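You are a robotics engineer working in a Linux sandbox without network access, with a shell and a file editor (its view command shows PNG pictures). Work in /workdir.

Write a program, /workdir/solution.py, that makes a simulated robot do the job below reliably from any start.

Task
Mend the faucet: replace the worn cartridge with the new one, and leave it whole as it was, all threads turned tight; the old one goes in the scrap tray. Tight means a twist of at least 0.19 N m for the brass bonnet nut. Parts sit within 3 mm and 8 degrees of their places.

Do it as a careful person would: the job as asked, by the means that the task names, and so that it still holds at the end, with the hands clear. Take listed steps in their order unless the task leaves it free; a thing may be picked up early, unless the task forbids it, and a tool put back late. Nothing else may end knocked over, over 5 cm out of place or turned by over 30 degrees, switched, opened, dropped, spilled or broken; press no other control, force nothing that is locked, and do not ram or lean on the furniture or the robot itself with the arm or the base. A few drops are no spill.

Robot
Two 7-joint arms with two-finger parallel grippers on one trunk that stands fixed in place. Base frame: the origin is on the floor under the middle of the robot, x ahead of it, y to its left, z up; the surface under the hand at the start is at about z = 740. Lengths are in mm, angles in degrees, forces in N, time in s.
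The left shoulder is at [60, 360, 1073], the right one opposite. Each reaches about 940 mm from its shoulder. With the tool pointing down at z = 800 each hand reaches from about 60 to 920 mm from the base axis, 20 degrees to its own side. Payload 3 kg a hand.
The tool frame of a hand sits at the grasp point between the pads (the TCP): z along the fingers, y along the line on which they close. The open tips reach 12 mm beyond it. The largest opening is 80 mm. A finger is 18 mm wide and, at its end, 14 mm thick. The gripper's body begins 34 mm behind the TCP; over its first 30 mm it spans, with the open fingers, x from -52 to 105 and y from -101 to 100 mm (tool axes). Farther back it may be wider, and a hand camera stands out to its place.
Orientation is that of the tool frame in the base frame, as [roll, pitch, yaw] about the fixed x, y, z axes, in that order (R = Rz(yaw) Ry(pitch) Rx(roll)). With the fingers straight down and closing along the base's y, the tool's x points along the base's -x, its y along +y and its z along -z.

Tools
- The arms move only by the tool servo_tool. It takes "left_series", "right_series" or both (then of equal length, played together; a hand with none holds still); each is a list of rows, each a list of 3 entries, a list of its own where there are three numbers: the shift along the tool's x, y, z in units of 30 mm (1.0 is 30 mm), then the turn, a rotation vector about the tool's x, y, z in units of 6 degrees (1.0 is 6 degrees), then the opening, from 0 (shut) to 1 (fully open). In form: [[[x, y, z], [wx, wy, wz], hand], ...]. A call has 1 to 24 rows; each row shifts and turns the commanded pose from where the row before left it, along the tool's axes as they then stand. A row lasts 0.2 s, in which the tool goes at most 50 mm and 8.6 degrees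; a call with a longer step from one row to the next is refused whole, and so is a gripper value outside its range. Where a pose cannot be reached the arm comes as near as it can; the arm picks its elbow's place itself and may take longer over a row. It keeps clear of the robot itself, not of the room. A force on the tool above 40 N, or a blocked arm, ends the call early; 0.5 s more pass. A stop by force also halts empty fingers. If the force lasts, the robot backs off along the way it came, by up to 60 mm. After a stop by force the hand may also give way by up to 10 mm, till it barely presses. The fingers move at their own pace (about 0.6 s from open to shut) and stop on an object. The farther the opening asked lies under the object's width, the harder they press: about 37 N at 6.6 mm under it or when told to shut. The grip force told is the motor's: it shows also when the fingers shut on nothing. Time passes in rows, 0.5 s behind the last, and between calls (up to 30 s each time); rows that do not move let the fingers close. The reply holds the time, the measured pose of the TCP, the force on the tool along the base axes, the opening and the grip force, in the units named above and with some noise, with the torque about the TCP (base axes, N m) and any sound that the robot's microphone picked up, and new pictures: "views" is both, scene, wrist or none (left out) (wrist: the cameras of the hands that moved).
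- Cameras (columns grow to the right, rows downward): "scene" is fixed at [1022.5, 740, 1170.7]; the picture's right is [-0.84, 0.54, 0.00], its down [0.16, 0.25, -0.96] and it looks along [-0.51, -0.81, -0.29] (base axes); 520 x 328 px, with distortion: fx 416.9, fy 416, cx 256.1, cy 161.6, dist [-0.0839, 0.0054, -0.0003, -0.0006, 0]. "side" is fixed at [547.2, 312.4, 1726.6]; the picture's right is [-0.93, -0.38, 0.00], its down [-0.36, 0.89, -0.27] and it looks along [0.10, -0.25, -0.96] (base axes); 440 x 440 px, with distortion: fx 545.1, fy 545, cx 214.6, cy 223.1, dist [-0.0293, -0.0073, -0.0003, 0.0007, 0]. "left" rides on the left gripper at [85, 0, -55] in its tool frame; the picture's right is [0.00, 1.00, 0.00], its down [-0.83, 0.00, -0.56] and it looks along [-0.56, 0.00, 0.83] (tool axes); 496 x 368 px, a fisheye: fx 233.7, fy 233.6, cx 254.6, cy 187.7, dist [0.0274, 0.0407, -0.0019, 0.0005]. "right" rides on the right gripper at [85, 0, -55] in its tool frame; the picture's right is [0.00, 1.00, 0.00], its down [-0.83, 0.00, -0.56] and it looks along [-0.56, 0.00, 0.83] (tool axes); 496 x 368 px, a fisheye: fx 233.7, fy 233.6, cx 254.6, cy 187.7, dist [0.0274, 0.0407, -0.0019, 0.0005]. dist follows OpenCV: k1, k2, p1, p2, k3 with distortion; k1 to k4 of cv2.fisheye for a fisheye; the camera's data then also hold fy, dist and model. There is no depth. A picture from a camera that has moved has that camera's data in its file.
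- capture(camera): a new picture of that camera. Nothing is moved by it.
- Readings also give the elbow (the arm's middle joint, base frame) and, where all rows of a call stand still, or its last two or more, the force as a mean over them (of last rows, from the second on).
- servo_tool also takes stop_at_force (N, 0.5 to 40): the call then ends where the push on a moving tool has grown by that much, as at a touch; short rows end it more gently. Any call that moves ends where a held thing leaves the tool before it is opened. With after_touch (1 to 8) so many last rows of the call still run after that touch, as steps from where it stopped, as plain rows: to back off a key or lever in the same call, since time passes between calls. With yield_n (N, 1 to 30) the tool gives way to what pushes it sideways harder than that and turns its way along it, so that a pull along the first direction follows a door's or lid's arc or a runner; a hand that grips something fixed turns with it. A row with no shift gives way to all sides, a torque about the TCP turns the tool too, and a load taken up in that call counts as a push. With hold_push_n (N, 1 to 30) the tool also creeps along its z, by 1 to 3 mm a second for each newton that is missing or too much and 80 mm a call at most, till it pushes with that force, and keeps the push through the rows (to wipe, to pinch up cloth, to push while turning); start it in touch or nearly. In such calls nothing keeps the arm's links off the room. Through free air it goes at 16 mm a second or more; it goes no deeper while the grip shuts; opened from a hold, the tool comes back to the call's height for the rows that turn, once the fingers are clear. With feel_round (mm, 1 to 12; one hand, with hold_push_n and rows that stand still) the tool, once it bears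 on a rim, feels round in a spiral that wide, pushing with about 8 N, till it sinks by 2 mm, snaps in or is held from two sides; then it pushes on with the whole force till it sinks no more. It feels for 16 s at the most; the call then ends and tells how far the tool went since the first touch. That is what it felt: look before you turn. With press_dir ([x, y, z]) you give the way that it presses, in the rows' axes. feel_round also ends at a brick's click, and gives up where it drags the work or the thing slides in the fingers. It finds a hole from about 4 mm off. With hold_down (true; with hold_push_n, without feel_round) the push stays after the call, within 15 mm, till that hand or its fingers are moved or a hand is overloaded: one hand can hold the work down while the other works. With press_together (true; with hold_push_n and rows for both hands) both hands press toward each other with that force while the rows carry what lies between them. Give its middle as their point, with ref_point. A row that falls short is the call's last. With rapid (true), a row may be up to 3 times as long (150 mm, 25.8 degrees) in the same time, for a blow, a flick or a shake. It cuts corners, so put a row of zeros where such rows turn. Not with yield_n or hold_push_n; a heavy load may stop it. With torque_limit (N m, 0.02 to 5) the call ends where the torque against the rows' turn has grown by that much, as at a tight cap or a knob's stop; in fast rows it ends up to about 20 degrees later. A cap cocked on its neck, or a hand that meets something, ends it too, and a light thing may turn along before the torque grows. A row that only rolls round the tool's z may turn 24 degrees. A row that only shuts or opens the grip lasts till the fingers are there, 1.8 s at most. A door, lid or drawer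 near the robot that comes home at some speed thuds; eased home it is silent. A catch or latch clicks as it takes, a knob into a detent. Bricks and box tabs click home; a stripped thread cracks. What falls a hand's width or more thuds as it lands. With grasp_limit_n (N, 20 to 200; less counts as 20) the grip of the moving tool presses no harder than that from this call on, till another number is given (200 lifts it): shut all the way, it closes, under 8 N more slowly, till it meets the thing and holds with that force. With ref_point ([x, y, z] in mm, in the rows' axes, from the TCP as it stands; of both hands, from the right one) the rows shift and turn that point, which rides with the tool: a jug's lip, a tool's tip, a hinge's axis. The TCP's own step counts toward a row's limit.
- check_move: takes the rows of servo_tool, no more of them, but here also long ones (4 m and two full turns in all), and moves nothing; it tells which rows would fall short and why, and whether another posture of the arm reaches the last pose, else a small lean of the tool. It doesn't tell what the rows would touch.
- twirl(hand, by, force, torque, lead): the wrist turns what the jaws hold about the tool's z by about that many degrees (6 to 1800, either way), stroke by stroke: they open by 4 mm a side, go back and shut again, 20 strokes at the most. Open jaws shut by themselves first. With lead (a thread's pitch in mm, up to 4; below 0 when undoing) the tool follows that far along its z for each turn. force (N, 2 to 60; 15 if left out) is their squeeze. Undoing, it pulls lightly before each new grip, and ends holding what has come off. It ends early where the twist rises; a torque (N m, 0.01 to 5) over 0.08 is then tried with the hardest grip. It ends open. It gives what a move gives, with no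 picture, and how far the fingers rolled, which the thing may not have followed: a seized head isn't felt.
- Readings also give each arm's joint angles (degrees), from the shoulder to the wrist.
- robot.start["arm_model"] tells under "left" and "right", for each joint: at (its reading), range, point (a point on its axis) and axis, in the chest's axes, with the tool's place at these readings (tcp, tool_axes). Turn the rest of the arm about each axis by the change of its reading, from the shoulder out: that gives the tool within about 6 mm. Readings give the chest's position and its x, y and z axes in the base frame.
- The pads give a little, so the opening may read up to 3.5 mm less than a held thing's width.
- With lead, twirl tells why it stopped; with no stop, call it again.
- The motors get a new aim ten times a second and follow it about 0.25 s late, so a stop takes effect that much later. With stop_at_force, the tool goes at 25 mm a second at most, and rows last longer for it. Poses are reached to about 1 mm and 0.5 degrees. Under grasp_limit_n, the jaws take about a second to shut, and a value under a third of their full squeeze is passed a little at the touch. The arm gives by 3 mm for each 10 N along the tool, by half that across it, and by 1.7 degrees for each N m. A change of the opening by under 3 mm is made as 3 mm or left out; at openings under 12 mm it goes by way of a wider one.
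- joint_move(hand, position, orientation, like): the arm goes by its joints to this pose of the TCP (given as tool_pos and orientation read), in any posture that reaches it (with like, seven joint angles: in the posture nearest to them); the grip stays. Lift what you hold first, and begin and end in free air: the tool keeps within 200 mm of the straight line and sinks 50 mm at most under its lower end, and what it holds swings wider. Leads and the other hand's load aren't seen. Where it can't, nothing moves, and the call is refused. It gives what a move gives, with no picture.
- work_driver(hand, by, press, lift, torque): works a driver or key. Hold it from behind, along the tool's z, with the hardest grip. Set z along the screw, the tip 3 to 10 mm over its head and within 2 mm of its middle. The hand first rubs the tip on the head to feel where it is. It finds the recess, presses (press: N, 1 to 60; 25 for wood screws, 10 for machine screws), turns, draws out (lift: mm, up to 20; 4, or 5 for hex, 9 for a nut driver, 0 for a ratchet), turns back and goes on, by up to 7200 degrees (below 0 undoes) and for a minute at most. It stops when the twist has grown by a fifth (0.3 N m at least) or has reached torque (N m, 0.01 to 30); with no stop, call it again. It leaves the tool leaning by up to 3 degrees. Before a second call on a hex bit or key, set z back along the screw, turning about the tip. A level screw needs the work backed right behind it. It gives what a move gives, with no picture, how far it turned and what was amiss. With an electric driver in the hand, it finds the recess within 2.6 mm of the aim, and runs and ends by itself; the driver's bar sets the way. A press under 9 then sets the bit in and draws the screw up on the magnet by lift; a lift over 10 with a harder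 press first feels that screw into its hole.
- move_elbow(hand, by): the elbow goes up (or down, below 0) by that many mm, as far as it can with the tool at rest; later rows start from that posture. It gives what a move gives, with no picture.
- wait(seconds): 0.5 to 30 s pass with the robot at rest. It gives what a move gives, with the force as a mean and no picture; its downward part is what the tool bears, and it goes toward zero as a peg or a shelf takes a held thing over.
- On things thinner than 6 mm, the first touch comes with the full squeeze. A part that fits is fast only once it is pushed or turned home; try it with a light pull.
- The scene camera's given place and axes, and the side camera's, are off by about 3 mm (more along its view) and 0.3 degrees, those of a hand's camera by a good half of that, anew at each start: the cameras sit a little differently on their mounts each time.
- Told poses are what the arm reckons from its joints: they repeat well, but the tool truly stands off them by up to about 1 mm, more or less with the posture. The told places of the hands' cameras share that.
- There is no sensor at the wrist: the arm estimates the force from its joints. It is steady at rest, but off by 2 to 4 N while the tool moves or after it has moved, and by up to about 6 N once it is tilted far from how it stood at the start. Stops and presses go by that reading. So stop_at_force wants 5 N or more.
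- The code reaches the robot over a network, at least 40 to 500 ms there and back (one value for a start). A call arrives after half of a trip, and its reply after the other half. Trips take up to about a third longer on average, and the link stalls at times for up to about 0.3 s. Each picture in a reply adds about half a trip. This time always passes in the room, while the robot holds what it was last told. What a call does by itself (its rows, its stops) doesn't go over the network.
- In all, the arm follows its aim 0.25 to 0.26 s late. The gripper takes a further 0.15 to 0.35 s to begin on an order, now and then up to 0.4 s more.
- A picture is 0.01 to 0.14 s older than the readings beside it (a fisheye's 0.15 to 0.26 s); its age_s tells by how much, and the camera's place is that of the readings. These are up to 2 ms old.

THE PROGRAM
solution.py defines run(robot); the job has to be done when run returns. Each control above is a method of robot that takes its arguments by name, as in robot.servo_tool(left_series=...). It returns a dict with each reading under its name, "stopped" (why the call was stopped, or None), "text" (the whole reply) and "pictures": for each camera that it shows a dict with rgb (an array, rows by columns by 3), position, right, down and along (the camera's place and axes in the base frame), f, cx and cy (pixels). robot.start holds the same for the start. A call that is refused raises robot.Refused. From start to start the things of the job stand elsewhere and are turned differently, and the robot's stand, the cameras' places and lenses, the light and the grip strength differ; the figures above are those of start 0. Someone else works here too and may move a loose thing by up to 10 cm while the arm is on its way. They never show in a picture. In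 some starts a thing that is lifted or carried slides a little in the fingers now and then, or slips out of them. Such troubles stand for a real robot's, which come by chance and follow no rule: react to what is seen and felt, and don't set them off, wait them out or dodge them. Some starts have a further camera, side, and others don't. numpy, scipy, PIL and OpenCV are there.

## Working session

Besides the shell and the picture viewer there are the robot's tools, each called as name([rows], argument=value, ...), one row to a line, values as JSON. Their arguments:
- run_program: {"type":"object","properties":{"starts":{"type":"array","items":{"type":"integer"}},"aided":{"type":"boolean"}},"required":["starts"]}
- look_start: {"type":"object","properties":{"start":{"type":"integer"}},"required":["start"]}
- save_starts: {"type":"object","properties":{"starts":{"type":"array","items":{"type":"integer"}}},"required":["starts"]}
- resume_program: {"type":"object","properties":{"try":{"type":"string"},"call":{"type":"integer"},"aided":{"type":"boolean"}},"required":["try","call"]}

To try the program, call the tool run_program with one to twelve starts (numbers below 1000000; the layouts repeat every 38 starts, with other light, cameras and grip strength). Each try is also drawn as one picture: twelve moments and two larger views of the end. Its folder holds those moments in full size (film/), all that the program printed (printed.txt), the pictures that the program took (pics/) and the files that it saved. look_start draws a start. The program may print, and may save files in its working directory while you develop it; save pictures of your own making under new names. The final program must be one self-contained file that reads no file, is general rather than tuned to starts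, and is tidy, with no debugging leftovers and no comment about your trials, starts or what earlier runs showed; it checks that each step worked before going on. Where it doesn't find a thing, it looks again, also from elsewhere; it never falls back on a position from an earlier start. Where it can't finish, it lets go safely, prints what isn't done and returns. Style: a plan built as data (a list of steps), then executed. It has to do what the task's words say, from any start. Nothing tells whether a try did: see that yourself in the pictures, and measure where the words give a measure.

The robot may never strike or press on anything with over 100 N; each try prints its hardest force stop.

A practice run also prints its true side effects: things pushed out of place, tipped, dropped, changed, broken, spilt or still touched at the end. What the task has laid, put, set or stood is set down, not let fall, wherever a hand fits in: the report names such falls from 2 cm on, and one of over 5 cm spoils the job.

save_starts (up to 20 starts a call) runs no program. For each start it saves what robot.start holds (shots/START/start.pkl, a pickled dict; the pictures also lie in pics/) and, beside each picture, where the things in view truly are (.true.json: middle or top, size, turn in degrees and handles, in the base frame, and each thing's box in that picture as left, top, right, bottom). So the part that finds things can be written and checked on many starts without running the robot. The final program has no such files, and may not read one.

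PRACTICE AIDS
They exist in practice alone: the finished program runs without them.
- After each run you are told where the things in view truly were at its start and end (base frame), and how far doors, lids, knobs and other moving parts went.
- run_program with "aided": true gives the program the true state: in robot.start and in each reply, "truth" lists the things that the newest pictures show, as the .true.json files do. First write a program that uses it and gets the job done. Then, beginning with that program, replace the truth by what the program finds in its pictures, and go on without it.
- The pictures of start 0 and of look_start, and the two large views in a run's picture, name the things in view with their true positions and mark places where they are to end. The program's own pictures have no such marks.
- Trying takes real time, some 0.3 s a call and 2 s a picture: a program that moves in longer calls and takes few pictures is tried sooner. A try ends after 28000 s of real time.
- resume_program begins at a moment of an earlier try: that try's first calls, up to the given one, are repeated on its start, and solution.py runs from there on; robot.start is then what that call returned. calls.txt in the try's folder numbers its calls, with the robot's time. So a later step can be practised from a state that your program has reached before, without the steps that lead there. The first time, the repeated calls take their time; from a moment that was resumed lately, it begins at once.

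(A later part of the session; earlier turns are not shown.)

```bash
cd /workdir; sed -n 1020,1522p dev/core.py
```

```text
        self.go(self.over(TRAVEL_Z, pose), *pose[1:], rest=1)

    def feel_down(self, pos, step=4.0):
        """Goes gently toward pos; tells whether something stopped the hand before it."""
        return self.go(pos, step=step, loaded=True, stop_at_force=7)

    def come_down(self, pose, z):
        """Comes down toward a pose as far as that height, which has to be free."""
        quick = GUARD_Z + (self.hold.part.grip if self.hold else 12)
        if self.arm.pos[2] > quick + 5:
            self.go(self.over(max(quick, z), pose))
        for _ in range(2):
            if z >= quick or not self.feel_down(self.over(z, pose)):
                return
        raise Mishap("something is in the way of the hand")

    def look_from(self, pos, turn):
        pos = self.arm.nearest_reachable(pos, 2 if pos[2] < HIGH_Z else 20)
        self.go(pos, self.arm.mid_heading(pos) + turn, 0.0, rest=2)
        return self.arm.look()

    def sweep(self, turns):
        """The wrist turns in the order that begins nearest to where the wrist is."""
        now = self.arm.heading - self.arm.mid_heading(self.arm.pos)
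        return turns if abs(turns[0] - now) < abs(turns[-1] - now) else turns[::-1]

    def hover(self, choose):
        """Goes over the pose that choose gives, and chooses anew if things have been moved."""
        self.rise()
        for _ in range(5):
            pose = choose()
            self.travel(pose)
            picture = self.arm.look()
            if not self.bench.follow(picture):
                return pose, picture
        raise Mishap("the things on the bench keep moving")

    # finding

    def choose_arm(self, effort):
        """Makes the arm with the least effort the working one, and takes the other out of the way."""
        self.arm, idle = sorted(self.arms, key=effort)
        idle.move(at_height(idle.pos, max(idle.pos[2], 1100)))
        aside = at_height(idle.shoulder + [420, 0, 0], IDLE_Z)
        idle.move(aside, idle.mid_heading(aside))
        self.go(at_height(self.arm.pos, max(self.arm.pos[2], HIGH_Z)))

    def survey(self):
        centre = rough_tray(self.start_pictures)
        self.choose_arm(lambda arm: span(centre - arm.shoulder) + 30 * arm.sign)
        for shift in [np.zeros(3), *circle(150, 0, 4)]:
            pictures = [self.look_from(at_height(centre + shift, HIGH_Z), turn) for turn in self.sweep((-120, 0, 120))]
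            score, faucet = find_faucet(pictures, centre + shift)
            if score > 0.06:
                break
        else:
            raise Mishap("the faucet is not to be seen")
        tray = find_tray(pictures, centre, 200)[1]
        self.choose_arm(lambda arm: max(span(faucet.foot - arm.shoulder) + 60, span(tray.foot - arm.shoulder))
                        + 2 * max(CRAMPED - span(faucet.foot - arm.shoulder), 0))
        close = [self.look_from(at_height(faucet.foot, HIGH_Z), self.sweep((-130, 130))[0])]
        close += [self.look_from(at_height(faucet.foot, TRAVEL_Z), turn) for turn in self.sweep(range(-130, 131, 52))]
        faucet, self.arm.mount = measure_faucet(close, faucet)
        self.bench = Bench(self.arm, faucet, tray, pictures + close)
        ground = self.bench.ground(NEW, faucet.foot, 330, 2.0)
        score, foot = max((find_standing(picture, NEW, ground) for picture in close), key=lambda top: top[0])
        if score > SURE:
            self.bench.places[NEW] = Place(foot, None)
        else:
            self.missing[NEW] = faucet.foot

    def look_round(self, centre, z, back):
        """Pictures from four sides, with the hand that far back from centre."""
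        self.rise()
        middle = self.arm.mid_heading(centre)
        return [self.look_from(self.bench.off_leaflet(at_height(centre, z) - back * along(middle + turn)), turn)
                for turn in self.sweep((-135, -45, 45, 135))]

    def locate(self, part):
        """The pose of a missing part: looks where it was last, then from higher up and from all round."""
        bench, last, refuted = self.bench, self.missing[part], []
        on_faucet = bench.seat(part).foot + np.arange(0.0, 60.0, 2.0)[:, None] * UP

        def find(pictures, centre, half):
            ground = np.concatenate([bench.ground(part, centre, half, 3.0, refuted), on_faucet[span(on_faucet - centre) < half]])
            return find_lying(pictures, part, ground)

        score, pose = find(self.look_round(last, TRAVEL_Z, 45), last, 120)
        if score > FOUND and span(pose.middle - last) < 50:
            return pose
        for centre in [last, *(bench.faucet.foot + circle(150, 0, 4))]:
            pictures = None
            for _ in range(3):
                if score > GLIMPSED:
                    guess = pose.middle
                    score, pose = find(self.look_round(guess, TRAVEL_Z, 45), guess, 50)
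                    if score > FOUND:
                        return pose
                    refuted.append(guess)
                pictures = pictures or self.look_round(centre, HIGH_Z, 0)
                score, pose = find(pictures, centre, 240)
                if score < GLIMPSED:
                    break
        raise Mishap(f"the {part.name} is not to be seen")

    def lose(self, part, why):
        self.missing[part] = self.bench.places.pop(part).foot
        raise Mishap(f"the {part.name} {why}")

    def sight(self, part, picture, half=8):
        """Where exactly the part's foot is, if the picture shows the part at its place."""
        place = self.bench.places[part]
        score, foot = find_standing(picture, part, grid(place.foot, half, 0.7))
        if score < FOUND or span(foot - place.foot) > half + 1:
            return None
        if not self.bench.on_faucet(part):
            self.bench.places[part] = Place(foot, place.yaw)
        return foot

    def confirm(self, part, half):
        """Checks that the part under the hand stands within half of its place."""
        if self.sight(part, self.arm.look(), half) is None:
            self.lose(part, "is not where it should be")

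    def read_yaw(self, part):
        """Finds out from above which way the lever or a cartridge is turned."""
        read, places = dot_scores if part is LEVER else rib_scores, self.bench.places
        for _ in range(3):
            before, scores = places[part].foot, []
            for picture in self.look_round(before, TRAVEL_Z, 0):
                self.bench.follow(picture)
                foot = self.sight(part, picture)
                if foot is not None:
                    scores.append(read(picture, foot, np.eye(3)))
            if not scores:
                self.lose(part, "is not where it should be")
            if span(places[part].foot - before) < 10:
                break
        places[part] = places[part]._replace(yaw=peak_yaw(sum(scores)))

    def inspect(self, picture):
        """Measures how the held part sits in the jaws."""
        part, (tcp, axes) = self.hold.part, self.arm.measured()
        score, offset, pitch = find_held(picture, self.hold, tcp, axes)
        if score < FOUND:
            raise Mishap(f"the {part.name} sits askew in the jaws")
        part_axes = axes * [-1, 1, -1] @ upright_axes(0.0, -pitch)
        dots = dot_scores(picture, tcp + part_axes @ offset, part_axes) if part is LEVER else 0
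        yaw = peak_yaw(dots) - self.arm.heading if np.any(dots) else self.hold.yaw
        self.hold = self.hold._replace(offset=offset, pitch=pitch, yaw=yaw)

    # handling

    def grip(self, part):
        """Shuts the jaws on the part at whose place the hand is."""
        yaw = self.bench.places[part].yaw - self.arm.heading
        hold = Hold(part, -part.grip * UP, self.arm.lean, 90 * np.round(yaw / 90) if part.jaw_step == 90 else yaw, part.width)
        self.arm.set_jaws(0)
        if not self.jaws_hold(hold):
            self.arm.set_jaws(jaw_opening(part))
            self.lose(part, "did not come between the jaws")
        del self.bench.places[part]
        self.hold = hold

    def release(self, foot=None):
        """Opens the jaws on the held part, which stands on that foot or else on the faucet."""
        foot = at_height(self.bench.faucet.foot, self.held_foot()[2]) if foot is None else foot
        hold, self.hold = self.hold, None
        self.bench.places[hold.part] = Place(foot, self.arm.heading + hold.yaw)
        self.arm.set_jaws(hold.width + 16)

    def held_foot(self):
        tcp, axes = self.arm.measured()
        return tcp + axes * [-1, 1, -1] @ upright_axes(0.0, -self.hold.pitch) @ self.hold.offset

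    def reach_into_faucet(self, part, heading):
        """Brings the open jaws round a part that is on the faucet."""
        arm, foot = self.arm, self.bench.places[part].foot
        self.rise()
        arm.opening = jaw_opening(part)
        self.go(at_height(foot, TRAVEL_Z), arm.mid_heading(foot), 0.0, turn=8.2)
        arm.lift_elbow()
        self.go(None, heading, turn=16)
        self.come_down((foot, heading, 0.0), foot[2] + part.grip + 6)
        self.go(foot + part.grip * UP)

    def take_from_faucet(self, part):
        arm, (foot, yaw) = self.arm, self.bench.places[part]
        turns = arm.wrist_turn(foot, yaw + np.arange(0.0, 360.0, part.jaw_step))
        self.reach_into_faucet(part, arm.mid_heading(foot) + turns[np.abs(turns).argmin()])
        self.grip(part)
        self.go(arm.pos + 14 * UP, step=1.5, loaded=True)

    def take_from_bench(self, part):
        arm, bench = self.arm, self.bench

        def choose():
            if bench.places[part].yaw is None:
                self.read_yaw(part)
            return bench.grasp_pose(part)

        arm.opening = jaw_opening(part)
        for _ in range(4):
            (tcp, heading, lean), _ = self.hover(choose)
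            self.come_down((tcp, heading, lean), bench.places[part].foot[2] + part.height + 26)
            if not bench.follow(arm.look()):
                break
        else:
            raise Mishap("the things on the bench keep moving")
        pose = at_height(bench.places[part].foot, tcp[2]), heading, lean
        bench.failed.append(heading)
        self.go(self.over(arm.pos[2], pose))
        self.come_down(pose, tcp[2])
        self.grip(part)
        bench.failed.clear()

    def take(self, part):
        """Has the part in the jaws, clear of the bench."""
        if self.hold and self.hold.part is not part:
            self.set_down(self.bench.parking_pose)
        if not self.hold:
            if self.bench.places[part].yaw is None and self.bench.on_faucet(part):
                self.read_yaw(part)
            if not self.bench.on_faucet(part):
                self.take_from_bench(part)
            elif part is NUT:
                self.unscrew(part)
            else:
                self.take_from_faucet(part)
        self.rise()

    def set_down(self, choose):
        """Stands the held part where choose says, and checks that it stays there."""
        part = self.hold.part
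        for _ in range(3):
            before = self.hold
            pose, picture = self.hover(lambda: choose(self.hold))
            self.inspect(picture)
            if abs(self.hold.pitch - before.pitch) < 3 and np.linalg.norm(self.hold.offset - before.offset) < 3:
                break
        self.come_down(pose, pose[0][2] + 6)
        if not self.feel_down(self.over(pose[0][2] - 9, pose), step=2.0):
            self.bench.room[span(self.bench.spots - pose[0]) < 50] = 0
            raise Mishap(f"nothing bears the {part.name} there")
        self.release(self.bench.level(self.held_foot()))
        self.go(self.over(self.arm.pos[2] + 50), rest=1)
        self.confirm(part, 12)

    def start_afresh(self, part):
        """Stands the held part on the bench, where its yaw will be read anew."""
        self.set_down(self.bench.parking_pose)
        self.bench.places[part] = self.bench.places[part]._replace(yaw=None)

    def bring_to_faucet(self, part):
        """Holds the part upright over the faucet, turned as it has to go in."""
        arm, faucet = self.arm, self.bench.faucet
        for attempt in range(6):
            self.take(part)
            turn = arm.wrist_turn(faucet.foot, faucet.yaw - self.hold.yaw)
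            if part.jaw_step == 15:
                turn = np.clip(turn, -WRIST_PLAY, WRIST_PLAY)
            heading = arm.mid_heading(faucet.foot) + turn
            tcp = faucet.foot - upright_axes(heading) @ self.hold.offset
            spare = arm.spare_reach(at_height(tcp, part.seat + part.grip), tool_axes(heading, self.hold.pitch))
            if part.jaw_step == 90 and arm.reading("finger_gap") > part.width + 0.8:  # the jaws have its stem's corners
                self.start_afresh(part)
                continue
            if abs(turn) > WRIST_PLAY + 5 or abs(self.hold.pitch) > (9 if attempt < 2 else STEEP) or spare < -1:
                self.set_down(self.bench.parking_pose)
                continue
            self.go(at_height(tcp, TRAVEL_Z), heading, self.hold.pitch, rest=1)
            self.inspect(arm.look())
            skew = wrap(faucet.yaw - self.hold.yaw - heading) * (part.jaw_step > 15)
            if abs(skew) < 8 and abs(self.hold.pitch - arm.lean) < 3:
                self.go(None, heading + skew, self.hold.pitch)
                return
        raise Mishap(f"the {part.name} does not stay straight in the jaws")

    def lower_onto_faucet(self, part):
        """Lowers the part till it rests near its seat, feeling round where it catches."""
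        arm = self.arm
        self.bring_to_faucet(part)

        def tcp_for(foot_z):
            return at_height(self.bench.faucet.foot, foot_z) - upright_axes(arm.heading) @ self.hold.offset

        self.feel_down(tcp_for(part.entry + 4))
        for width in (3, 5):
            self.go(tcp_for(part.entry + 3))
            self.feel_down(tcp_for(part.seat - 6), step=2.5)
            if self.held_foot()[2] > part.seat + part.slack:
                arm.feel_round(8, width)
                self.feel_down(at_height(arm.pos, tcp_for(part.seat - 6)[2]), step=2.5)
            if self.held_foot()[2] < part.seat + part.slack:
                return
            self.go(at_height(arm.pos, tcp_for(part.entry + 6)[2]), step=5.0)
        if part.jaw_step > 15:
            self.start_afresh(part)
        raise Mishap(f"the {part.name} does not go onto the faucet")

    def push_home(self, part):
        """Pushes the held part down, harder each time, till it is in its seat; the dome snaps in there."""
        for force, step in ((part.push, 1.2), (FIRM_PUSH, 1.5), (FIRM_PUSH, 3.0)):
            self.go(self.arm.pos - (part.slack + force / 2) * UP, step=step, loaded=True, stop_at_force=force)
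            home = self.held_foot()[2] < part.seat + 2.2
            if home and (part is not DOME or "snap" in self.arm.reply["text"]):
                return
        if not home:
            raise Mishap(f"the {part.name} does not go home")

    def check_seated(self, part):
        """Lets go of the part on the faucet, and checks from above that it sits in its seat."""
        if self.hold:
            self.release()
        self.bench.places[part] = Place(self.bench.seat(part).foot, self.bench.places[part].yaw)
        self.go(at_height(self.arm.pos, min(self.arm.pos[2] + 50, TRAVEL_Z)), rest=1)
        self.confirm(part, 2.5)

    def tip(self, part, pose):
        """Grips a fallen part, turns it toward upright as far as the bench allows and lets it down."""
        arm, bench = self.arm, self.bench
        grasp, catch = bench.lying_grasp(part, pose)
        bench.failed.append(grasp[1])
        arm.opening = opening = min(catch.width + 16, 80)
        self.travel(grasp)
        self.come_down(grasp, grasp[0][2])
        gap = arm.set_jaws(0)
        if abs(gap - catch.width) > 7:
            arm.set_jaws(opening)
        else:
            self.hold = catch._replace(width=gap)
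            bench.failed.clear()
            self.let_down()

    def let_down(self):
        """Lets a part that was gripped lying settle on free bench."""
        self.rise()
        pose = self.hover(lambda: self.bench.tipping_pose(self.hold))[0]
        self.bench.failed.append(pose[1])
        self.come_down(pose, pose[0][2] + 6)
        self.feel_down(pose[0] - 5 * UP, step=1.5)
        self.bench.failed.clear()
        hold, self.hold = self.hold, None
        self.missing[hold.part] = self.arm.pos
        self.arm.set_jaws(min(hold.width + 12, 80))
        self.go(rest=5)
        self.go(self.arm.pos - 50 * self.arm.reckoned[1][:, 2], step=4.0, rest=4)

    def stand_up(self, part):
        """Finds a missing part, and tips it over till it stands on its foot."""
        for _ in range(8):
            middle, axes = pose = self.locate(part)
            self.missing[part] = middle
            if (abs(axes[2, 2]) if part is RING else axes[2, 2]) > 0.985:
                foot = middle - middle_height(part) * UP
                foot[2] = next((z for z in (BENCH_Z, TRAY_Z, PLATE_Z) if abs(z - foot[2]) < 2.5), foot[2])
                self.bench.places[part] = Place(foot, None if part.jaw_step > 15 else 0.0)
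                del self.missing[part]
                return
            self.tip(part, pose)
        raise Mishap(f"the {part.name} does not stand up")

    # the steps

    def recover(self):
        """Frees the hand where it has to be, and has every part that was lost standing again."""
        hold = self.hold
        if hold and not self.jaws_hold(hold):
            self.missing[hold.part], self.hold = self.arm.pos, None
            self.arm.set_jaws(80)
        elif isinstance(hold, Catch):
            self.let_down()
        elif hold and span(self.held_foot() - self.bench.faucet.foot) < 15 and self.held_foot()[2] < hold.part.entry:
            self.release()
        for part in list(self.missing):
            self.stand_up(part)

    def lay_aside(self, part):
        if self.hold or self.bench.on_faucet(part):
            self.take(part)
            self.set_down(self.bench.parking_pose)

    def scrap(self, part):
        if not self.bench.in_tray(part):
            self.take(part)
            self.set_down(self.bench.tray_pose)

    def fit(self, part):
        self.lower_onto_faucet(part)
        if part.push:
            self.push_home(part)
        self.check_seated(part)

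    def regrip(self, part, heading):
        """Turns the open jaws round the nut to that heading, and takes it again."""
        tcp = self.bench.places[part].foot + part.grip * UP
        self.go(tcp + 2 * UP, heading, turn=22)
        self.go(tcp)
        self.grip(part)

    def unscrew(self, part):
        """Turns the nut back stroke by stroke, till a light pull lifts it."""
        arm = self.arm
        middle = arm.mid_heading(self.bench.faucet.foot)
        self.reach_into_faucet(part, middle - 125)
        self.grip(part)
        for _ in range(10):
            self.go(arm.pos + 1.5 * UP, loaded=True)
            self.go(None, middle + 125, turn=16, loaded=True, torque_limit=1.0)
            height = arm.reading("tool_pos")[2]
            self.go(arm.pos + 4.5 * UP, step=1.5, rest=1, loaded=True)
            if arm.reading("tool_pos")[2] > height + 2.5:
                return
            self.go(arm.pos - 5 * UP, loaded=True)
            self.release()
            self.regrip(part, middle - 125)
        raise Mishap("the nut does not come off")

    def ease_tight(self, last_heading):
        """Turns on in small steps for as long as the nut resists; tells whether it got to the full twist."""
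        twists = []
        while self.arm.heading > last_heading and (len(twists) < 3 or np.mean(twists[-4:]) > FREE_TWIST):
            self.go(None, self.arm.heading - 1.5, rest=1, loaded=True)
            twists.append(self.arm.twist())
            if sum(twists[-3:]) / 3 > FULL_TWIST or twists[-1] > 2 * FULL_TWIST:
                return True
        return False

    def tighten(self, part):
        """Screws the nut down stroke by stroke, till letting go shows that it took enough twist."""
        arm = self.arm
        middle = arm.mid_heading(self.bench.faucet.foot)
        if not self.bench.on_faucet(part):
            self.put_on(part)
        self.reach_into_faucet(part, middle + 125)
        self.grip(part)
        for _ in range(10):
            self.go(arm.pos - 1.5 * UP, loaded=True)
            full = False
            while arm.heading > middle - 120 and not full:
                resisted = self.go(None, max(arm.heading - 130, middle - 125), turn=5.5, loaded=True, torque_limit=0.2)
                full = resisted and self.ease_tight(middle - WRIST_PLAY)
            twist = arm.twist()
            self.release()
            if full and twist - arm.twist() > TIGHT:
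                return self.check_seated(part)
            self.regrip(part, middle + 125)
        raise Mishap("the nut does not get tight")

    def put_on(self, part):
        self.lower_onto_faucet(part)
        self.release()

    def withdraw(self):
        self.rise()
        self.go(self.arm.nearest_reachable(at_height(self.arm.pos, HIGH_Z), 30))

    def let_go_safely(self):
        if self.hold and self.jaws_hold(self.hold):
            if isinstance(self.hold, Catch):
                self.let_down()
            else:
                self.set_down(self.bench.parking_pose)
        self.hold = None
        if self.bench:
            self.withdraw()


PLAN = [
    ("find the faucet, the tray and the new cartridge", Job.survey),
    ("take off the lever", Job.lay_aside, LEVER),
    ("take off the dome", Job.lay_aside, DOME),
    ("unscrew the nut", Job.lay_aside, NUT),
    ("take off the ring", Job.lay_aside, RING),
    ("put the worn cartridge in the tray", Job.scrap, WORN),
    ("push in the new cartridge", Job.fit, NEW),
    ("put the ring back", Job.fit, RING),
    ("put the nut back", Job.put_on, NUT),
    ("tighten the nut", Job.tighten, NUT),
    ("push the dome back on", Job.fit, DOME),
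    ("push the lever back on", Job.fit, LEVER),
    ("take the hand away", Job.withdraw),
]


def run(robot):
    job = Job(robot)
    for index, (words, step, *parts) in enumerate(PLAN):
        for _ in range(4):
            try:
                job.recover()
                step(job, *parts)
                break
            except (Mishap, robot.Refused) as mishap:
                print(f"While trying to {words}: {mishap}.")
        else:
            try:
                job.let_go_safely()
            except (Mishap, robot.Refused) as mishap:
                print(f"While letting go: {mishap}.")
            print("Not done:", "; ".join(words for words, *_ in PLAN[index:]) + ".")
            return
    print("The faucet is mended.")
```

```bash
cd /workdir; cat tr.sh; cat hist.py; cat summ.py; ls runs | tail -30; python3 summ.py 051
```

```text
#!/bin/bash
# tr.sh run from to
awk -v a=$2 -v b=$3 '{n=substr($1,2)+0} n>=a && n<=b' /workdir/runs/$1/trace.txt | grep -v "find_tray\|follow (, pic[0-9]*) -> False" | grep -v "${4:-find_standing (pic[0-9]*, [a-z ]*, arr(13, 13, 3)) -> (0\.[4-9]}" | sed 's/, arr([0-9, ]*)//g; s/stop_at_force/saf/; s/stopped in row/row/; s/(right hand)//; s/(left hand)//; s/torque_limit/tl/' | cut -c1-200
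import sys
from dev.an import *
r=Run(sys.argv[1]); last=None; out=[]
for n in range(int(sys.argv[3]),min(int(sys.argv[4]),len(r.L['calls']))+1):
    t=r.truth(n,sys.argv[2])
    if t and (t['centre'],t['tilt'])!=last: last=(t['centre'],t['tilt']); out.append(f"{n}:{[int(x) for x in t['centre']]}t{t['tilt']}y{t['yaw']:.0f}")
print(' '.join(out))
import sys,re
from dev.an import *
for r in runs(*sys.argv[1:]):
    tr=open(r.d+'/trace.txt').read(); steps=[(int(n),w) for n,w in re.findall(r'\[(\d+)\] STEP (.*)',tr)]+[(len(r.L['calls']),'')]
    per=' '.join(str(b[0]-a[0]) for a,b in zip(steps,steps[1:])); side=r.L.get('side','?')
    cnt={k:tr.count(v) for k,v in dict(feel='feel_round',down='> set_down',loc='> locate',moved=') -> True',firm="'stop_at_force': 35",ref='REFUSED',lim='its limit',thud='thud',yaw='> read_yaw').items()}
    cnt['down']-=5; cnt['yaw']-=1
    tight=[i for i,(n,w) in enumerate(steps) if w.startswith('tighten')]; nut=''
    if tight and 'bench' in r.L:
        a,b=steps[tight[-1]][0],steps[tight[-1]+1][0]; ts=[r.truth(n,'nut') for n in range(a,b+1)]; ts=[t for t in ts if t]
        tw=[c[2][side+'_torque'][2] for c in r.L['calls'][a:b] if side+'_torque' in c[2]]
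        nut=f"nut z{ts[-1]['centre'][2]:.0f} y{wrap(ts[-1]['yaw']+180-r.L['bench']['faucet'].yaw):.0f}" if ts else ''; nut+=f' T{np.array(tw[-6:])}'
    held=[float(x) for x in re.findall(r'find_held .*-> \(([\d.]+)',tr)]
    print(f'{r.name[4:]:10}{side[0]} {per:42}',{k:v for k,v in cnt.items() if v},nut,'held',min(held,default=0))
040_start22
040_start23
040_start24
040_start25
040_start26
040_start27
040_start28
040_start6
041_start20
042_start20
043_start20
044_start26
045_start26
046_start12
047_start12
048_start9
049_start9
050_start9
051_start40
051_start58
051_start63
051_start67
051_start68
051_start69
051_start70
051_start71
051_start72
051_start73
051_start74
051_start75
start40   l 26 18 17 52 107                            {'down': -2, 'loc': 3, 'thud': 4, 'yaw': -1}  held 0.46
start58   r 26 18 17 51 17 17 56 19 17 49 20 20 2      {'down': 1, 'yaw': 1} nut z833 y3 T[ 0.33  0.35  0.32  0.43 -0.01 -0.03] held 0.43
start63   l 26 18 17 51 17 17 28 19 17 122 20 20 2     {} nut z833 y1 T[ 0.47  0.53  0.55  0.58  0.26 -0.01] held 0.43
start67   r 26 18 17 52 17 19 28 22 17 72 20 20 2      {'feel': 1} nut z833 y-1 T[0.34 0.36 0.41 0.8  0.12 0.01] held 0.41
start68   r 26 18 17 52 17 17 28 19 17 71 20 20 2      {} nut z833 y-1 T[0.38 0.38 0.49 0.65 0.04 0.03] held 0.45
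start69   l 26 18 17 51 17 21 28 21 17 86 20 28 2      {'feel': 1, 'moved': 2, 'yaw': 1} nut z833 y6 T[0.18 0.56 0.51 0.56 0.27 0.11] held 0.44
start70   r 26 18 17 52 17 17 28 19 17 87 20 20 2      {} nut z833 y-4 T[0.47 0.43 0.43 0.82 0.25 0.05] held 0.45
start71   r 26 18 17 52 17 17 29 19 17 61 20 20 2      {} nut z833 y-5 T[0.52 0.54 0.53 0.56 0.24 0.05] held 0.4
start72   r 26 16 17 51 17 17 29 19 17 57 20 20 2      {} nut z833 y0 T[ 0.13 -0.03  0.69  0.81 -0.11 -0.04] held 0.39
start73   r 26 16 17 51 17 17 65 27 19 17 54 20 20 2   {'loc': 2, 'thud': 1, 'yaw': 1} nut z833 y-1 T[ 0.15  0.08  0.48  1.1  -0.11 -0.17] held 0.44
start74   r 26 16 17 52 17 17 29 19 17 58 20 20 2      {} nut z833 y9 T[ 0.38  0.3   0.37  0.72 -0.01 -0.05] held 0.43
start75   r 26 16 17 52 17 17 28 19 18 54 20 20 27 2   {'loc': 1, 'lim': 1, 'yaw': 1} nut z833 y-8 T[ 0.16  0.38  0.38  0.34 -0.26 -0.1 ] held 0.38
```

```bash
cd /workdir; cat dev/wrap.py
```

```text
"""Development wrapper: records calls and traces the core."""
import sys,pickle,time,traceback,functools,copy,glob
sys.path.insert(0,'/workdir/dev')
import numpy as np, core
np.set_printoptions(precision=2,suppress=True,linewidth=220)
LOG={'calls':[],'trace':[],'snaps':[]}; T=open('trace.txt','w') if __name__!='__main__' else None
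def short(x):
    if isinstance(x,core.Part): return x.name
    if isinstance(x,core.Hold): return f'Hold({x.part.name},{x.offset},p{x.pitch:.1f},y{x.yaw:.1f})'
    if isinstance(x,core.Catch): return f'Catch({x.part.name},{x.pose.middle},up{x.pose.axes[:,2]},lean{x.lean:.0f},h{x.height:.1f},w{x.width:.1f})'
    if isinstance(x,core.Pose): return f'Pose({x.middle} tilt{np.degrees(np.arccos(x.axes[2,2])):.0f} top>{core.bearing(x.axes[:,2]):.0f} x{x.axes[:,0]})'
    if isinstance(x,list) and len(x) and isinstance(x[0],tuple): return ''
    if isinstance(x,core.Picture): return f'pic{getattr(x,"n","")}'
    if isinstance(x,(core.Job,core.Bench,core.Arm)) or callable(x): return ''
    if isinstance(x,np.ndarray): return str(x) if x.size<7 else f'arr{x.shape}'
    if isinstance(x,(float,np.floating)): return f'{x:.2f}'
    if isinstance(x,(tuple,list)): return '('+', '.join(map(short,x))+')'
    return str(x)
def note(s): T.write(f'[{len(LOG["calls"])}] {s}\n'); T.flush()
class Proxy:
    def __init__(s,robot): s.r=robot; s.Refused=robot.Refused; s.start=robot.start; LOG['start']=robot.start
    def __getattr__(s,name):
        f=getattr(s.r,name)
        def call(**k):
            try: rep=f(**k)
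            except s.r.Refused as e: LOG['calls'].append((name,k,{'refused':str(e)})); note(f'REFUSED {e}'); raise
            slim={a:b for a,b in rep.items() if a!='pictures'}; slim['pictures']={c:{a:b for a,b in p.items() if a!='rgb'} for c,p in rep.get('pictures',{}).items()}
            LOG['calls'].append((name,k,slim))
            if name in('move_elbow','check_move'): note(f"   {name} {rep.get(k.get('hand','')+'_elbow')} {rep['text'][:300] if name=='check_move' else rep[k['hand']+'_joint angles']}")
            if name=='servo_tool':
                side='left' if 'left_series' in k else 'right'; g=lambda n:rep[f'{side}_{n}']
                extra=[l for l in rep['text'].split('\n') if not l.startswith(('left','right','chest','time_s','stopped','truth'))]
                note(f"   mv{len(k[side+'_series'])} t{rep['time_s']} {g('tool_pos')} {g('orientation')} F{g('wrist_force')} Tz{g('torque')[2]} g{g('finger_gap')} { {a:b for a,b in k.items() if 'series' not in a} or ''} {'STOP '+rep['stopped'].replace('the force on the tool changed by as much as was asked','force').replace('the torque grew by the amount asked; the commanded pose is now the measured one','torque').replace('; the commanded pose now lies on the row'+chr(39)+'s line, as far along as the tool got','')[:200] if rep['stopped'] else ''} {extra or ''}{[(t['yaw'],t['centre'][2]) for t in rep.get('truth') or [] if 'nut' in t['name']] if 'job' in LOG and LOG['job'].hold and LOG['job'].hold.part is core.NUT else ''}")
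            return rep
        return call
def traced(owner,name,before=False):
    if not hasattr(owner,name): return
    f=getattr(owner,name)
    @functools.wraps(f)
    def g(*a,**k):
        if before: note(f'> {name} {short(a)}')
        t=time.process_time(); r=f(*a,**k); dt=time.process_time()-t
        if not before: note(f'{name} {short(a)} -> {short(r)}'+(f' {dt:.1f}s' if dt>0.5 else '')); LOG['trace'].append((len(LOG['calls']),name,[getattr(x,'n',x) if isinstance(x,core.Picture) else x for x in a if isinstance(x,(core.Part,core.Hold,core.Picture))],r))
        return r
    setattr(owner,name,g)
def snapshot(job,words):
    if not job.bench: return
    key=lambda d:{(k.name if isinstance(k,core.Part) else k):v for k,v in d.items()}
    bench={k:v for k,v in vars(job.bench).items() if k!='arm'}; bench['places']=key(bench['places'])
    arm={k:v for k,v in vars(job.arm).items() if k not in('robot',)}; arm['reply']={k:v for k,v in arm['reply'].items() if k!='pictures'}
    LOG['snaps'].append((len(LOG['calls']),words,copy.deepcopy(dict(bench=bench,arm=arm,hold=job.hold and (job.hold.part.name,*job.hold[1:]),missing={p.name:v for p,v in job.missing.items()}))))
class OldPart:
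    def __new__(cls,*a): return {p.name:p for p in vars(core).values() if isinstance(p,core.Part)}[a[0]]
class U(pickle.Unpickler):
    def find_class(s,m,n): return OldPart if n=='Part' else super().find_class(m,n)
def restore(robot,run,call):
    L=U(open(glob.glob(f'/workdir/runs/{run}/log.pkl')[0],'rb')).load(); n,words,S=[s for s in L['snaps'] if s[0]==call][0]
    LOG['calls']+=L['calls'][:call]; LOG['base']=(run,call)
    P={p.name:p for p in vars(core).values() if isinstance(p,core.Part)}
    arm=core.Arm.__new__(core.Arm); vars(arm).update(S['arm'],robot=robot)
    bench=core.Bench.__new__(core.Bench); vars(bench).update(S['bench'],arm=arm); bench.places={P[k]:v for k,v in bench.places.items()}; vars(bench).setdefault('failed',[]); vars(bench).setdefault('inland',bench.room*0+150)
    return dict(arm=arm,bench=bench,hold=S['hold'] and core.Hold(P[S['hold'][0]],*S['hold'][1:]),missing={P[k]:v for k,v in dict(S['missing']).items()}),words
def install():
    look=core.Arm.look
    def look2(self): p=look(self); p.n=len(LOG['calls']); LOG.setdefault('mount',{})[p.n]=(self.side,self.mount.copy(),self.measured()); LOG['calls'][-1][2]['pictures'][self.side]['position']=p.told[0]; return p
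    core.Arm.look=look2
    for n in ('find_standing','find_held','find_tray','find_faucet','measure_faucet','find_leaflet','peak_yaw','find_lying'): traced(core,n)
    for n in ('best_pose','follow','lying_grasp'): traced(core.Bench,n)
    for n in ('take','set_down','grip','release','locate','read_yaw','lower_onto_faucet','check_seated','stand_up','tip','let_down'): traced(core.Job,n,True)
    ins=core.Job.inspect
    def ins2(self,*a): r=ins(self,*a); note(short(self.hold)); return r
    core.Job.inspect=ins2
    def pr(*a): s=' '.join(map(str,a)); note('PRINT '+s); print(f'[{len(LOG["calls"])}]',s[:200])
    core.print=pr
def run(robot,steps=None,extra=None,resume=None):
    install(); proxy=Proxy(robot); first=0; init=core.Job.__init__; core.PLAN[:]=core.PLAN[:steps]+(extra or [])
    if resume:
        state,words=restore(proxy,*resume); first=[w for w,*_ in core.PLAN].index(words)
        def init(self,r): vars(self).update(state)
    def init2(self,r): init(self,r); LOG['job']=self
    core.Job.__init__=init2
    def mark(words,step):
        def g(job,*a): note('STEP '+words); snapshot(job,words); return step(job,*a)
        return g
    core.PLAN[:]=[(w,mark(w,s),*p) for w,s,*p in core.PLAN[first:]]
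    try: core.run(proxy)
    except Exception: note(traceback.format_exc()); print(traceback.format_exc()[-600:])
    finally:
        j=LOG.pop('job',None)
        if j and j.bench: LOG['bench']={k:v for k,v in vars(j.bench).items() if k!='arm'}; LOG['side']=j.arm.side
        pickle.dump(LOG,open('log.pkl','wb'))
def which(robot,*options):
    for run,call in options:
        rep=U(open(f'/workdir/runs/{run}/log.pkl','rb')).load()['calls'][call-1][2]
        if 'left_tool_pos' in rep:
            if all(np.allclose(rep[k],robot.start.get(k,0),atol=3) for k in ('left_tool_pos','right_tool_pos')): return run,call
        elif all(c in robot.start['pictures'] and np.allclose(p['position'],robot.start['pictures'][c]['position'],atol=5) for c,p in rep['pictures'].items()): return run,call
    raise SystemExit('no resume point')
```

```bash
cd /workdir; for s in 74 69 75; do echo == $s; grep -n "STEP tighten\|STEP push the dome" runs/051_start$s/trace.txt; a=$(grep "STEP push the dome" runs/051_start$s/trace.txt | sed 's/\[\([0-9]*\)\].*/\1/'); ./tr.sh 051_start$s $((a-22)) $a | sed 's/F\[[^]]*\] //' | cut -c1-170; python3 hist.py 051_start$s nut 0 60; python3 hist.py 051_start$s nut $((a-12)) $((a+5)); done
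```

```text
== 74
379:[210] STEP tighten the nut
449:[268] STEP push the dome back on
[246]    mv2 t469.2 [654.3, -94.7, 845.7] [179.9, 0.1, -123.9] Tz-0.02 g49.0   [(68.0, 834.0)]
[247]    mv2 t470.4 [654.3, -94.7, 845.7] [179.9, 0.1, -125.3] Tz-0.01 g49.0   [(67.0, 834.0)]
[248]    mv2 t471.5 [654.1, -94.8, 845.4] [179.9, 0.1, -126.7] Tz0.02 g49.0   [(65.0, 834.0)]
[249]    mv20 t477.0 [654.0, -95.2, 845.0] [179.9, 0.1, 123.9] Tz0.06 g49.0 {'tl': 0.2}  [(-44.0, 833.0)]
[249] > release ()
[250]    mv1 t478.3 [654.2, -95.5, 844.2] [179.9, 0.1, 123.9] Tz0.05 g64.0   
[251]    mv12 t481.4 [654.0, -96.1, 846.2] [179.9, -0.1, 14.0] Tz-0.03 g64.0   
[252]    mv1 t482.3 [654.0, -95.3, 845.0] [-180.0, -0.1, 13.5] Tz-0.04 g64.0   
[252] > grip (, nut)
[253]    mv1 t484.1 [653.9, -95.2, 844.7] [-180.0, -0.1, 13.5] Tz-0.02 g47.9   
[254]    mv1 t485.0 [653.9, -95.2, 844.7] [-180.0, -0.1, 13.9] Tz-0.06 g47.9   [(-44.0, 833.0)]
[255]    mv24 t489.1 [653.9, -94.8, 844.5] [-180.0, -0.1, -53.4] Tz-0.05 g47.7 {'tl': 0.2} STOP row 13 : torque [(-113.0, 833.0)]
[256]    mv2 t490.3 [653.7, -94.7, 844.4] [-180.0, -0.1, -54.4] Tz0.2 g47.7   [(-114.0, 833.0)]
[257]    mv2 t491.4 [653.7, -94.7, 844.4] [180.0, -0.1, -55.9] Tz0.21 g47.7   [(-116.0, 833.0)]
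[258]    mv2 t492.5 [653.7, -94.7, 844.4] [-180.0, -0.1, -57.4] Tz0.33 g47.7   [(-117.0, 833.0)]
[259]    mv2 t493.6 [653.7, -94.7, 844.4] [180.0, -0.1, -58.9] Tz0.3 g47.7   [(-119.0, 833.0)]
[260]    mv2 t494.7 [653.7, -94.7, 844.4] [-180.0, -0.1, -60.1] Tz0.32 g47.7   [(-120.0, 833.0)]
[261]    mv2 t495.8 [653.8, -94.7, 844.4] [180.0, -0.1, -61.8] Tz0.3 g47.7   [(-121.0, 833.0)]
[262]    mv2 t497.0 [653.8, -94.7, 844.4] [180.0, -0.1, -63.3] Tz0.38 g47.7   [(-123.0, 833.0)]
[263]    mv2 t498.1 [653.8, -94.7, 844.4] [180.0, -0.1, -64.7] Tz0.3 g47.7   [(-124.0, 833.0)]
[264]    mv2 t499.2 [653.8, -94.7, 844.4] [-180.0, 0.0, -66.1] Tz0.37 g47.7   [(-126.0, 833.0)]
[265]    mv2 t500.3 [653.8, -94.7, 844.4] [180.0, 0.0, -67.0] Tz0.72 g47.7   [(-127.0, 833.0)]
[265] > release ()
[266]    mv1 t501.6 [653.9, -96.0, 843.3] [180.0, 0.0, -68.5] Tz-0.01 g63.6   
[266] > check_seated (, nut)
[267]    mv3 t502.9 [654.0, -95.8, 893.6] [180.0, 0.0, -68.5] Tz-0.05 g63.6   
[268] find_standing (pic268, nut) -> (0.54, [653.87 -95.47 812.  ])
[268] STEP push the dome back on
[268] > lower_onto_faucet (, dome)
[268] > take (, dome)
36:[654, -95, 833]t0y-135
256:[654, -95, 833]t0y-114
== 69
415:[216] STEP tighten the nut
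513:[302] STEP push the dome back on
[280]    mv2 t586.9 [654.4, -95.0, 846.5] [-180.0, 0.0, -150.4] Tz0.12 g48.2   [(-177.0, 834.0)]
[281]    mv24 t593.3 [654.5, -94.7, 845.9] [-180.0, -0.1, 114.6] Tz0.09 g48.2 {'tl': 0.2} STOP row 19 : torque [(88.0, 834.0)]
[282]    mv2 t594.6 [654.5, -94.7, 845.9] [-180.0, -0.1, 112.8] Tz0.07 g48.2   [(86.0, 834.0)]
[283]    mv2 t596.0 [654.5, -94.7, 845.9] [-180.0, -0.1, 111.6] Tz0.11 g48.2   [(85.0, 834.0)]
[284]    mv2 t597.4 [654.5, -94.7, 845.9] [-180.0, -0.1, 109.8] Tz0.21 g48.2   [(83.0, 834.0)]
[285]    mv24 t603.2 [654.6, -94.9, 845.3] [-179.9, 0.0, -20.1] Tz0.06 g48.2 {'tl': 0.2}  [(-47.0, 833.0)]
[286]    mv2 t604.7 [654.6, -94.9, 845.2] [-179.9, 0.0, -27.9] Tz0.05 g48.2 {'tl': 0.2}  [(-54.0, 833.0)]
[286] > release ()
[287]    mv1 t606.1 [654.5, -94.4, 844.8] [-179.9, 0.0, -27.9] Tz0.14 g63.2   
[288]    mv12 t609.5 [655.1, -94.2, 846.6] [-180.0, 0.1, -137.4] Tz0.09 g63.2   
[289]    mv1 t610.7 [654.7, -94.3, 845.7] [179.9, 0.1, -137.7] Tz0.03 g63.2   
[289] > grip (, nut)
[290]    mv1 t612.8 [654.9, -94.4, 845.9] [179.9, 0.1, -137.7] Tz0.01 g48.8   
[291]    mv1 t613.9 [654.9, -94.4, 845.8] [179.9, 0.1, -137.7] Tz0.01 g48.8   [(-54.0, 833.0)]
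[292]    mv24 t616.2 [655.0, -94.5, 845.8] [179.9, 0.0, -153.2] Tz0.19 g48.8 {'tl': 0.2} STOP row 5 : torque [(-70.0, 833.0)]
[293]    mv2 t617.6 [655.0, -94.5, 845.8] [179.9, 0.0, -154.8] Tz0.25 g48.8   [(-71.0, 833.0)]
[294]    mv2 t619.0 [655.0, -94.5, 845.7] [179.9, 0.0, -156.3] Tz0.24 g48.8   [(-73.0, 833.0)]
[295]    mv2 t620.4 [655.0, -94.6, 845.7] [179.9, 0.0, -157.8] Tz0.22 g48.8   [(-74.0, 833.0)]
[296]    mv24 t623.6 [655.1, -95.2, 845.6] [179.9, 0.0, 151.3] Tz0.18 g48.8 {'tl': 0.2} STOP row 11 : torque [(-125.0, 833.0)]
[297]    mv2 t625.0 [655.1, -95.2, 845.6] [179.9, 0.0, 150.7] Tz0.56 g48.8   [(-126.0, 833.0)]
[298]    mv2 t626.4 [655.1, -95.2, 845.6] [179.9, 0.0, 149.3] Tz0.51 g48.8   [(-127.0, 833.0)]
[299]    mv2 t627.8 [655.1, -95.2, 845.5] [179.9, 0.0, 147.8] Tz0.56 g48.8   [(-129.0, 833.0)]
[299] > release ()
[300]    mv1 t629.4 [654.7, -94.3, 843.3] [179.9, 0.0, 147.3] Tz0.27 g64.0   
[300] > check_seated (, nut)
[301]    mv3 t631.0 [654.8, -94.4, 893.3] [179.9, 0.0, 147.3] Tz0.11 g64.0   
[302] find_standing (pic302, nut) -> (0.60, [655.38 -95.05 812.  ])
[302] STEP push the dome back on
[302] > lower_onto_faucet (, dome)
[302] > take (, dome)
36:[654, -95, 833]t0y-135
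290:[654, -95, 833]t0y-54
== 75
374:[210] STEP tighten the nut
440:[264] STEP push the dome back on
[242]    mv1 t496.2 [618.7, -59.8, 845.6] [-179.7, 0.1, 18.2] Tz-0.14 g48.8   ['stops so far: 1, the hardest at 40 N']
[243]    mv1 t497.3 [618.7, -59.8, 845.6] [-179.7, 0.1, 18.2] Tz-0.12 g48.8   ['stops so far: 1, the hardest at 40 N'][(-172.0, 834.0)]
[244]    mv24 t505.0 [618.5, -59.9, 844.8] [180.0, 0.1, -112.0] Tz-0.08 g48.8 {'tl': 0.2}  ['stops so far: 1, the hardest at 40 N'][(58.0, 834.0)]
[245]    mv22 t511.1 [618.5, -59.6, 844.3] [180.0, 0.0, 128.1] Tz-0.1 g48.8 {'tl': 0.2}  ['stops so far: 1, the hardest at 40 N'][(-61.0, 833.0)]
[245] > release ()
[246]    mv1 t512.6 [618.5, -59.7, 844.3] [180.0, 0.0, 128.2] Tz-0.07 g64.0   ['stops so far: 1, the hardest at 40 N']
[247]    mv12 t515.8 [617.7, -59.6, 846.2] [179.9, -0.3, 18.5] Tz-0.12 g64.0   ['stops so far: 1, the hardest at 40 N']
[248]    mv1 t517.0 [618.4, -59.3, 844.0] [179.9, 0.4, 18.0] Tz-0.19 g64.0   ['stops so far: 1, the hardest at 40 N']
[248] > grip (, nut)
[249]    mv1 t519.0 [618.8, -59.6, 844.3] [179.9, 0.2, 17.9] Tz-0.21 g48.8   ['stops so far: 1, the hardest at 40 N']
[250]    mv1 t520.1 [618.8, -59.6, 844.3] [179.9, 0.2, 17.9] Tz-0.21 g48.8   ['stops so far: 1, the hardest at 40 N'][(-61.0, 833.0)]
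[251]    mv24 t523.0 [618.9, -59.8, 844.2] [179.9, 0.2, -7.8] Tz-0.04 g48.8 {'tl': 0.2} STOP row 6 : torque ['stops so far: 1, the hardest at 40 N'][(-87.0, 833.0)]
[252]    mv2 t524.3 [618.9, -59.8, 844.2] [179.9, 0.2, -9.3] Tz-0.01 g48.8   ['stops so far: 1, the hardest at 40 N'][(-89.0, 833.0)]
[253]    mv2 t525.6 [618.9, -59.8, 844.2] [179.9, 0.2, -10.5] Tz-0.04 g48.8   ['stops so far: 1, the hardest at 40 N'][(-90.0, 833.0)]
[254]    mv2 t526.8 [618.9, -59.8, 844.2] [179.9, 0.2, -12.3] Tz-0.02 g48.8   ['stops so far: 1, the hardest at 40 N'][(-92.0, 833.0)]
[255]    mv24 t529.7 [618.7, -60.0, 844.2] [179.9, 0.2, -58.9] Tz-0.44 g48.8 {'tl': 0.2} STOP row 10 : torque ['stops so far: 1, the hardest at 40 N'][(-138.0, 833.0)]
[256]    mv2 t531.0 [618.7, -60.0, 844.2] [179.9, 0.2, -59.3] Tz0.21 g48.8   ['stops so far: 1, the hardest at 40 N'][(-139.0, 833.0)]
[257]    mv2 t532.3 [618.7, -60.0, 844.2] [179.9, 0.2, -60.8] Tz0.17 g48.8   ['stops so far: 1, the hardest at 40 N'][(-140.0, 833.0)]
[258]    mv2 t533.5 [618.7, -60.0, 844.2] [179.9, 0.2, -62.5] Tz0.16 g48.8   ['stops so far: 1, the hardest at 40 N'][(-142.0, 833.0)]
[259]    mv2 t534.8 [618.7, -60.0, 844.2] [179.9, 0.2, -63.5] Tz0.38 g48.8   ['stops so far: 1, the hardest at 40 N'][(-143.0, 833.0)]
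[260]    mv2 t536.1 [618.5, -59.5, 844.1] [-180.0, 0.3, -65.0] Tz0.38 g49.2   ['stops so far: 1, the hardest at 40 N'][(-143.0, 833.0)]
[261]    mv2 t537.3 [618.7, -59.9, 844.1] [180.0, 0.3, -66.6] Tz0.34 g49.2   ['stops so far: 1, the hardest at 40 N'][(-143.0, 833.0)]
[261] > release ()
[262]    mv1 t538.8 [619.0, -59.4, 842.3] [180.0, 0.3, -67.6] Tz-0.26 g63.3   ['stops so far: 1, the hardest at 40 N']
[262] > check_seated (, nut)
[263]    mv3 t540.3 [618.5, -59.4, 892.3] [180.0, 0.3, -67.6] Tz-0.1 g63.3   ['stops so far: 1, the hardest at 40 N']
[264] find_standing (pic264, nut) -> (0.54, [618.6  -59.45 812.  ])
[264] STEP push the dome back on
[264] > lower_onto_faucet (, dome)
[264] > take (, dome)
36:[619, -60, 833]t0y-135
252:[619, -60, 833]t0y-89
```

```bash
cd /workdir; ls runs/051_start74; cat runs/051_start74/printed.txt; tail -5 runs/051_start74/calls.txt | cut -c1-300
```

```text
calls.txt
film
film.png
log.pkl
pics
printed.txt
solution.py
trace.txt
[310] The faucet is mended.
306 576.9 s servo_tool
307 578.2 s servo_tool
308 578.4 s capture
309 579.5 s servo_tool
310 581.0 s servo_tool
```

```bash
cd /workdir; cat > solution.py <<'EOF'
import numpy as np
def run(robot):
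    r=robot.start
    side='right' if r['right_tool_pos'][2]<1000 else 'left'
    def show(r):
        print(r[side+'_orientation'][2], r[side+'_torque'][2], r[side+'_finger_gap'], [(t['name'][:8],t['yaw'],t['centre'][2]) for t in r.get('truth') or [] if 'nut' in t['name'] or 'ring' in t['name']], r.get('heard'), r['stopped'])
    show(r)
    for i in range(14):
        r=robot.servo_tool(**{side+'_series':[[[0,0,0],[0,0,0.2],0],[[0,0,0],[0,0,0],0]]},views='wrist')
        show(r)
        if abs(r[side+'_torque'][2])>1.6: break
    r=robot.servo_tool(**{side+'_series':[[[0,0,0],[0,0,0],0.8]]},views='wrist'); show(r)
EOF
```

```text
(no output)
```

resume_program(try="051_start74", call=265, aided=true)

```text
start 74: the program ran to its end; ended at 519 s after 15 calls; force stops 0; side effects: none; picture: runs/052_start74/film.png
truly, at the start (base frame, mm): new cartridge middle [611.0, -190.0, 777.0], turned 151.0 degrees; faucet lever middle [679.0, -70.0, 879.0], turned -135.0 degrees; chrome dome middle [654.0, -95.0, 834.0], turned -135.0 degrees; scrap tray top [573.0, 11.0, 744.0], turned 163.0 degrees; scrap tray middle [573.0, 11.0, 752.0], turned 163.0 degrees; blue liner tile middle [781.0, 215.0, 748.0], turned -45.0 degrees; green tile middle [800.0, 285.0, 745.0], turned -135.0 degrees; patterned tile middle [856.0, 229.0, 745.0], turned 45.0 degrees; blue liner tile middle [876.0, 119.0, 748.0], turned -45.0 degrees; green tile middle [856.0, 341.0, 745.0], turned -135.0 degrees
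truly, at the end (base frame, mm): new cartridge middle [655.0, -97.0, 839.0], turned -135.0 degrees; faucet lever middle [510.0, -132.0, 760.0], turned 135.0 degrees; brass bonnet nut middle [654.0, -95.0, 833.0], turned -126.0 degrees; chrome dome middle [703.0, 96.0, 764.0], turned 105.0 degrees; worn cartridge middle [574.0, 9.0, 781.0], turned -100.0 degrees; scrap tray top [573.0, 11.0, 744.0], turned 163.0 degrees; scrap tray middle [573.0, 11.0, 752.0], turned 163.0 degrees; faucet leaflet middle [907.0, -200.0, 873.0], turned -151.0 degrees; blue liner tile middle [876.0, 119.0, 748.0], turned -45.0 degrees; blue liner tile middle [781.0, 215.0, 748.0], turned -45.0 degrees; long white tile middle [930.0, 155.0, 745.0], turned -45.0 degrees; patterned tile middle [856.0, 229.0, 745.0], turned 45.0 degrees; green tile middle [800.0, 285.0, 745.0], turned -135.0 degrees
-67.0 0.72 47.7 [] None None
-67.8 0.92 47.7 [('brass bo', -127.0, 833.0)] None None
-69.0 0.92 47.9 [('brass bo', -127.0, 833.0)] None None
-70.2 0.93 48.1 [('brass bo', -127.0, 833.0)] None None
-71.6 0.88 48.5 [('brass bo', -127.0, 833.0)] None None
-73.2 0.84 48.6 [('brass bo', -127.0, 833.0)] None None
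-74.5 0.68 48.8 [('brass bo', -127.0, 833.0)] None None
-75.6 0.75 48.8 [('brass bo', -127.0, 833.0)] None None
-76.7 0.64 49.0 [('brass bo', -127.0, 833.0)] None None
-78.2 0.58 49.0 [('brass bo', -127.0, 833.0)] None None
-79.3 0.66 49.0 [('brass bo', -127.0, 833.0)] None None
-80.8 0.59 49.0 [('brass bo', -127.0, 833.0)] None None
-82.2 0.54 49.0 [('brass bo', -127.0, 833.0)] None None
-83.5 0.54 49.0 [('brass bo', -127.0, 833.0)] None None
-84.6 0.4 49.0 [('brass bo', -127.0, 833.0)] None None
-85.1 0.03 64.0 [('brass bo', -126.0, 833.0)] None None
```

resume_program(try="051_start69", call=299, aided=true)

```text
start 69: the program ran to its end; ended at 653 s after 15 calls; force stops 0; side effects: none; picture: runs/053_start69/film.png
truly, at the start (base frame, mm): new cartridge middle [683.0, 71.0, 777.0], turned 124.0 degrees; faucet lever middle [679.0, -70.0, 879.0], turned -135.0 degrees; chrome dome middle [654.0, -95.0, 834.0], turned -135.0 degrees; scrap tray top [798.0, 58.0, 744.0], turned -146.0 degrees
truly, at the end (base frame, mm): new cartridge middle [656.0, -97.0, 839.0], turned -135.0 degrees; faucet lever middle [507.0, -26.0, 760.0], turned -105.0 degrees; brass bonnet nut middle [654.0, -95.0, 833.0], turned -137.0 degrees; chrome dome middle [595.0, -11.0, 764.0], turned -105.0 degrees; worn cartridge middle [805.0, 62.0, 781.0], turned -170.0 degrees; scrap tray top [798.0, 58.0, 744.0], turned -146.0 degrees; scrap tray middle [798.0, 58.0, 752.0], turned -146.0 degrees; faucet leaflet middle [917.0, -196.0, 873.0], turned -127.0 degrees; blue liner tile middle [876.0, 119.0, 748.0], turned -45.0 degrees; blue liner tile middle [781.0, 215.0, 748.0], turned -45.0 degrees; long white tile middle [930.0, 155.0, 745.0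], turned -45.0 degrees; patterned tile middle [856.0, 229.0, 745.0], turned 45.0 degrees; green tile middle [800.0, 285.0, 745.0], turned -135.0 degrees
147.8 0.56 48.8 [] None None
146.8 0.55 48.8 [('brass bo', -130.0, 833.0)] None None
145.6 0.57 48.8 [('brass bo', -131.0, 833.0)] None None
144.5 0.55 48.8 [('brass bo', -132.0, 833.0)] None None
143.1 0.53 48.8 [('brass bo', -133.0, 833.0)] None None
141.9 0.47 48.8 [('brass bo', -135.0, 833.0)] None None
140.7 0.47 48.8 [('brass bo', -136.0, 833.0)] None None
139.6 0.66 48.8 [('brass bo', -137.0, 833.0)] None None
138.8 0.81 48.8 [('brass bo', -138.0, 833.0)] None None
137.7 0.81 48.8 [('brass bo', -138.0, 833.0)] None None
136.7 0.77 48.4 [('brass bo', -138.0, 833.0)] None None
134.8 0.48 48.2 [('brass bo', -138.0, 833.0)] None None
133.9 0.61 48.0 [('brass bo', -138.0, 833.0)] None None
132.4 0.57 47.6 [('brass bo', -138.0, 833.0)] None None
132.3 1.29 47.6 [('brass bo', -138.0, 833.0)] None None
132.4 0.29 63.6 [('brass bo', -137.0, 833.0)] None None
```

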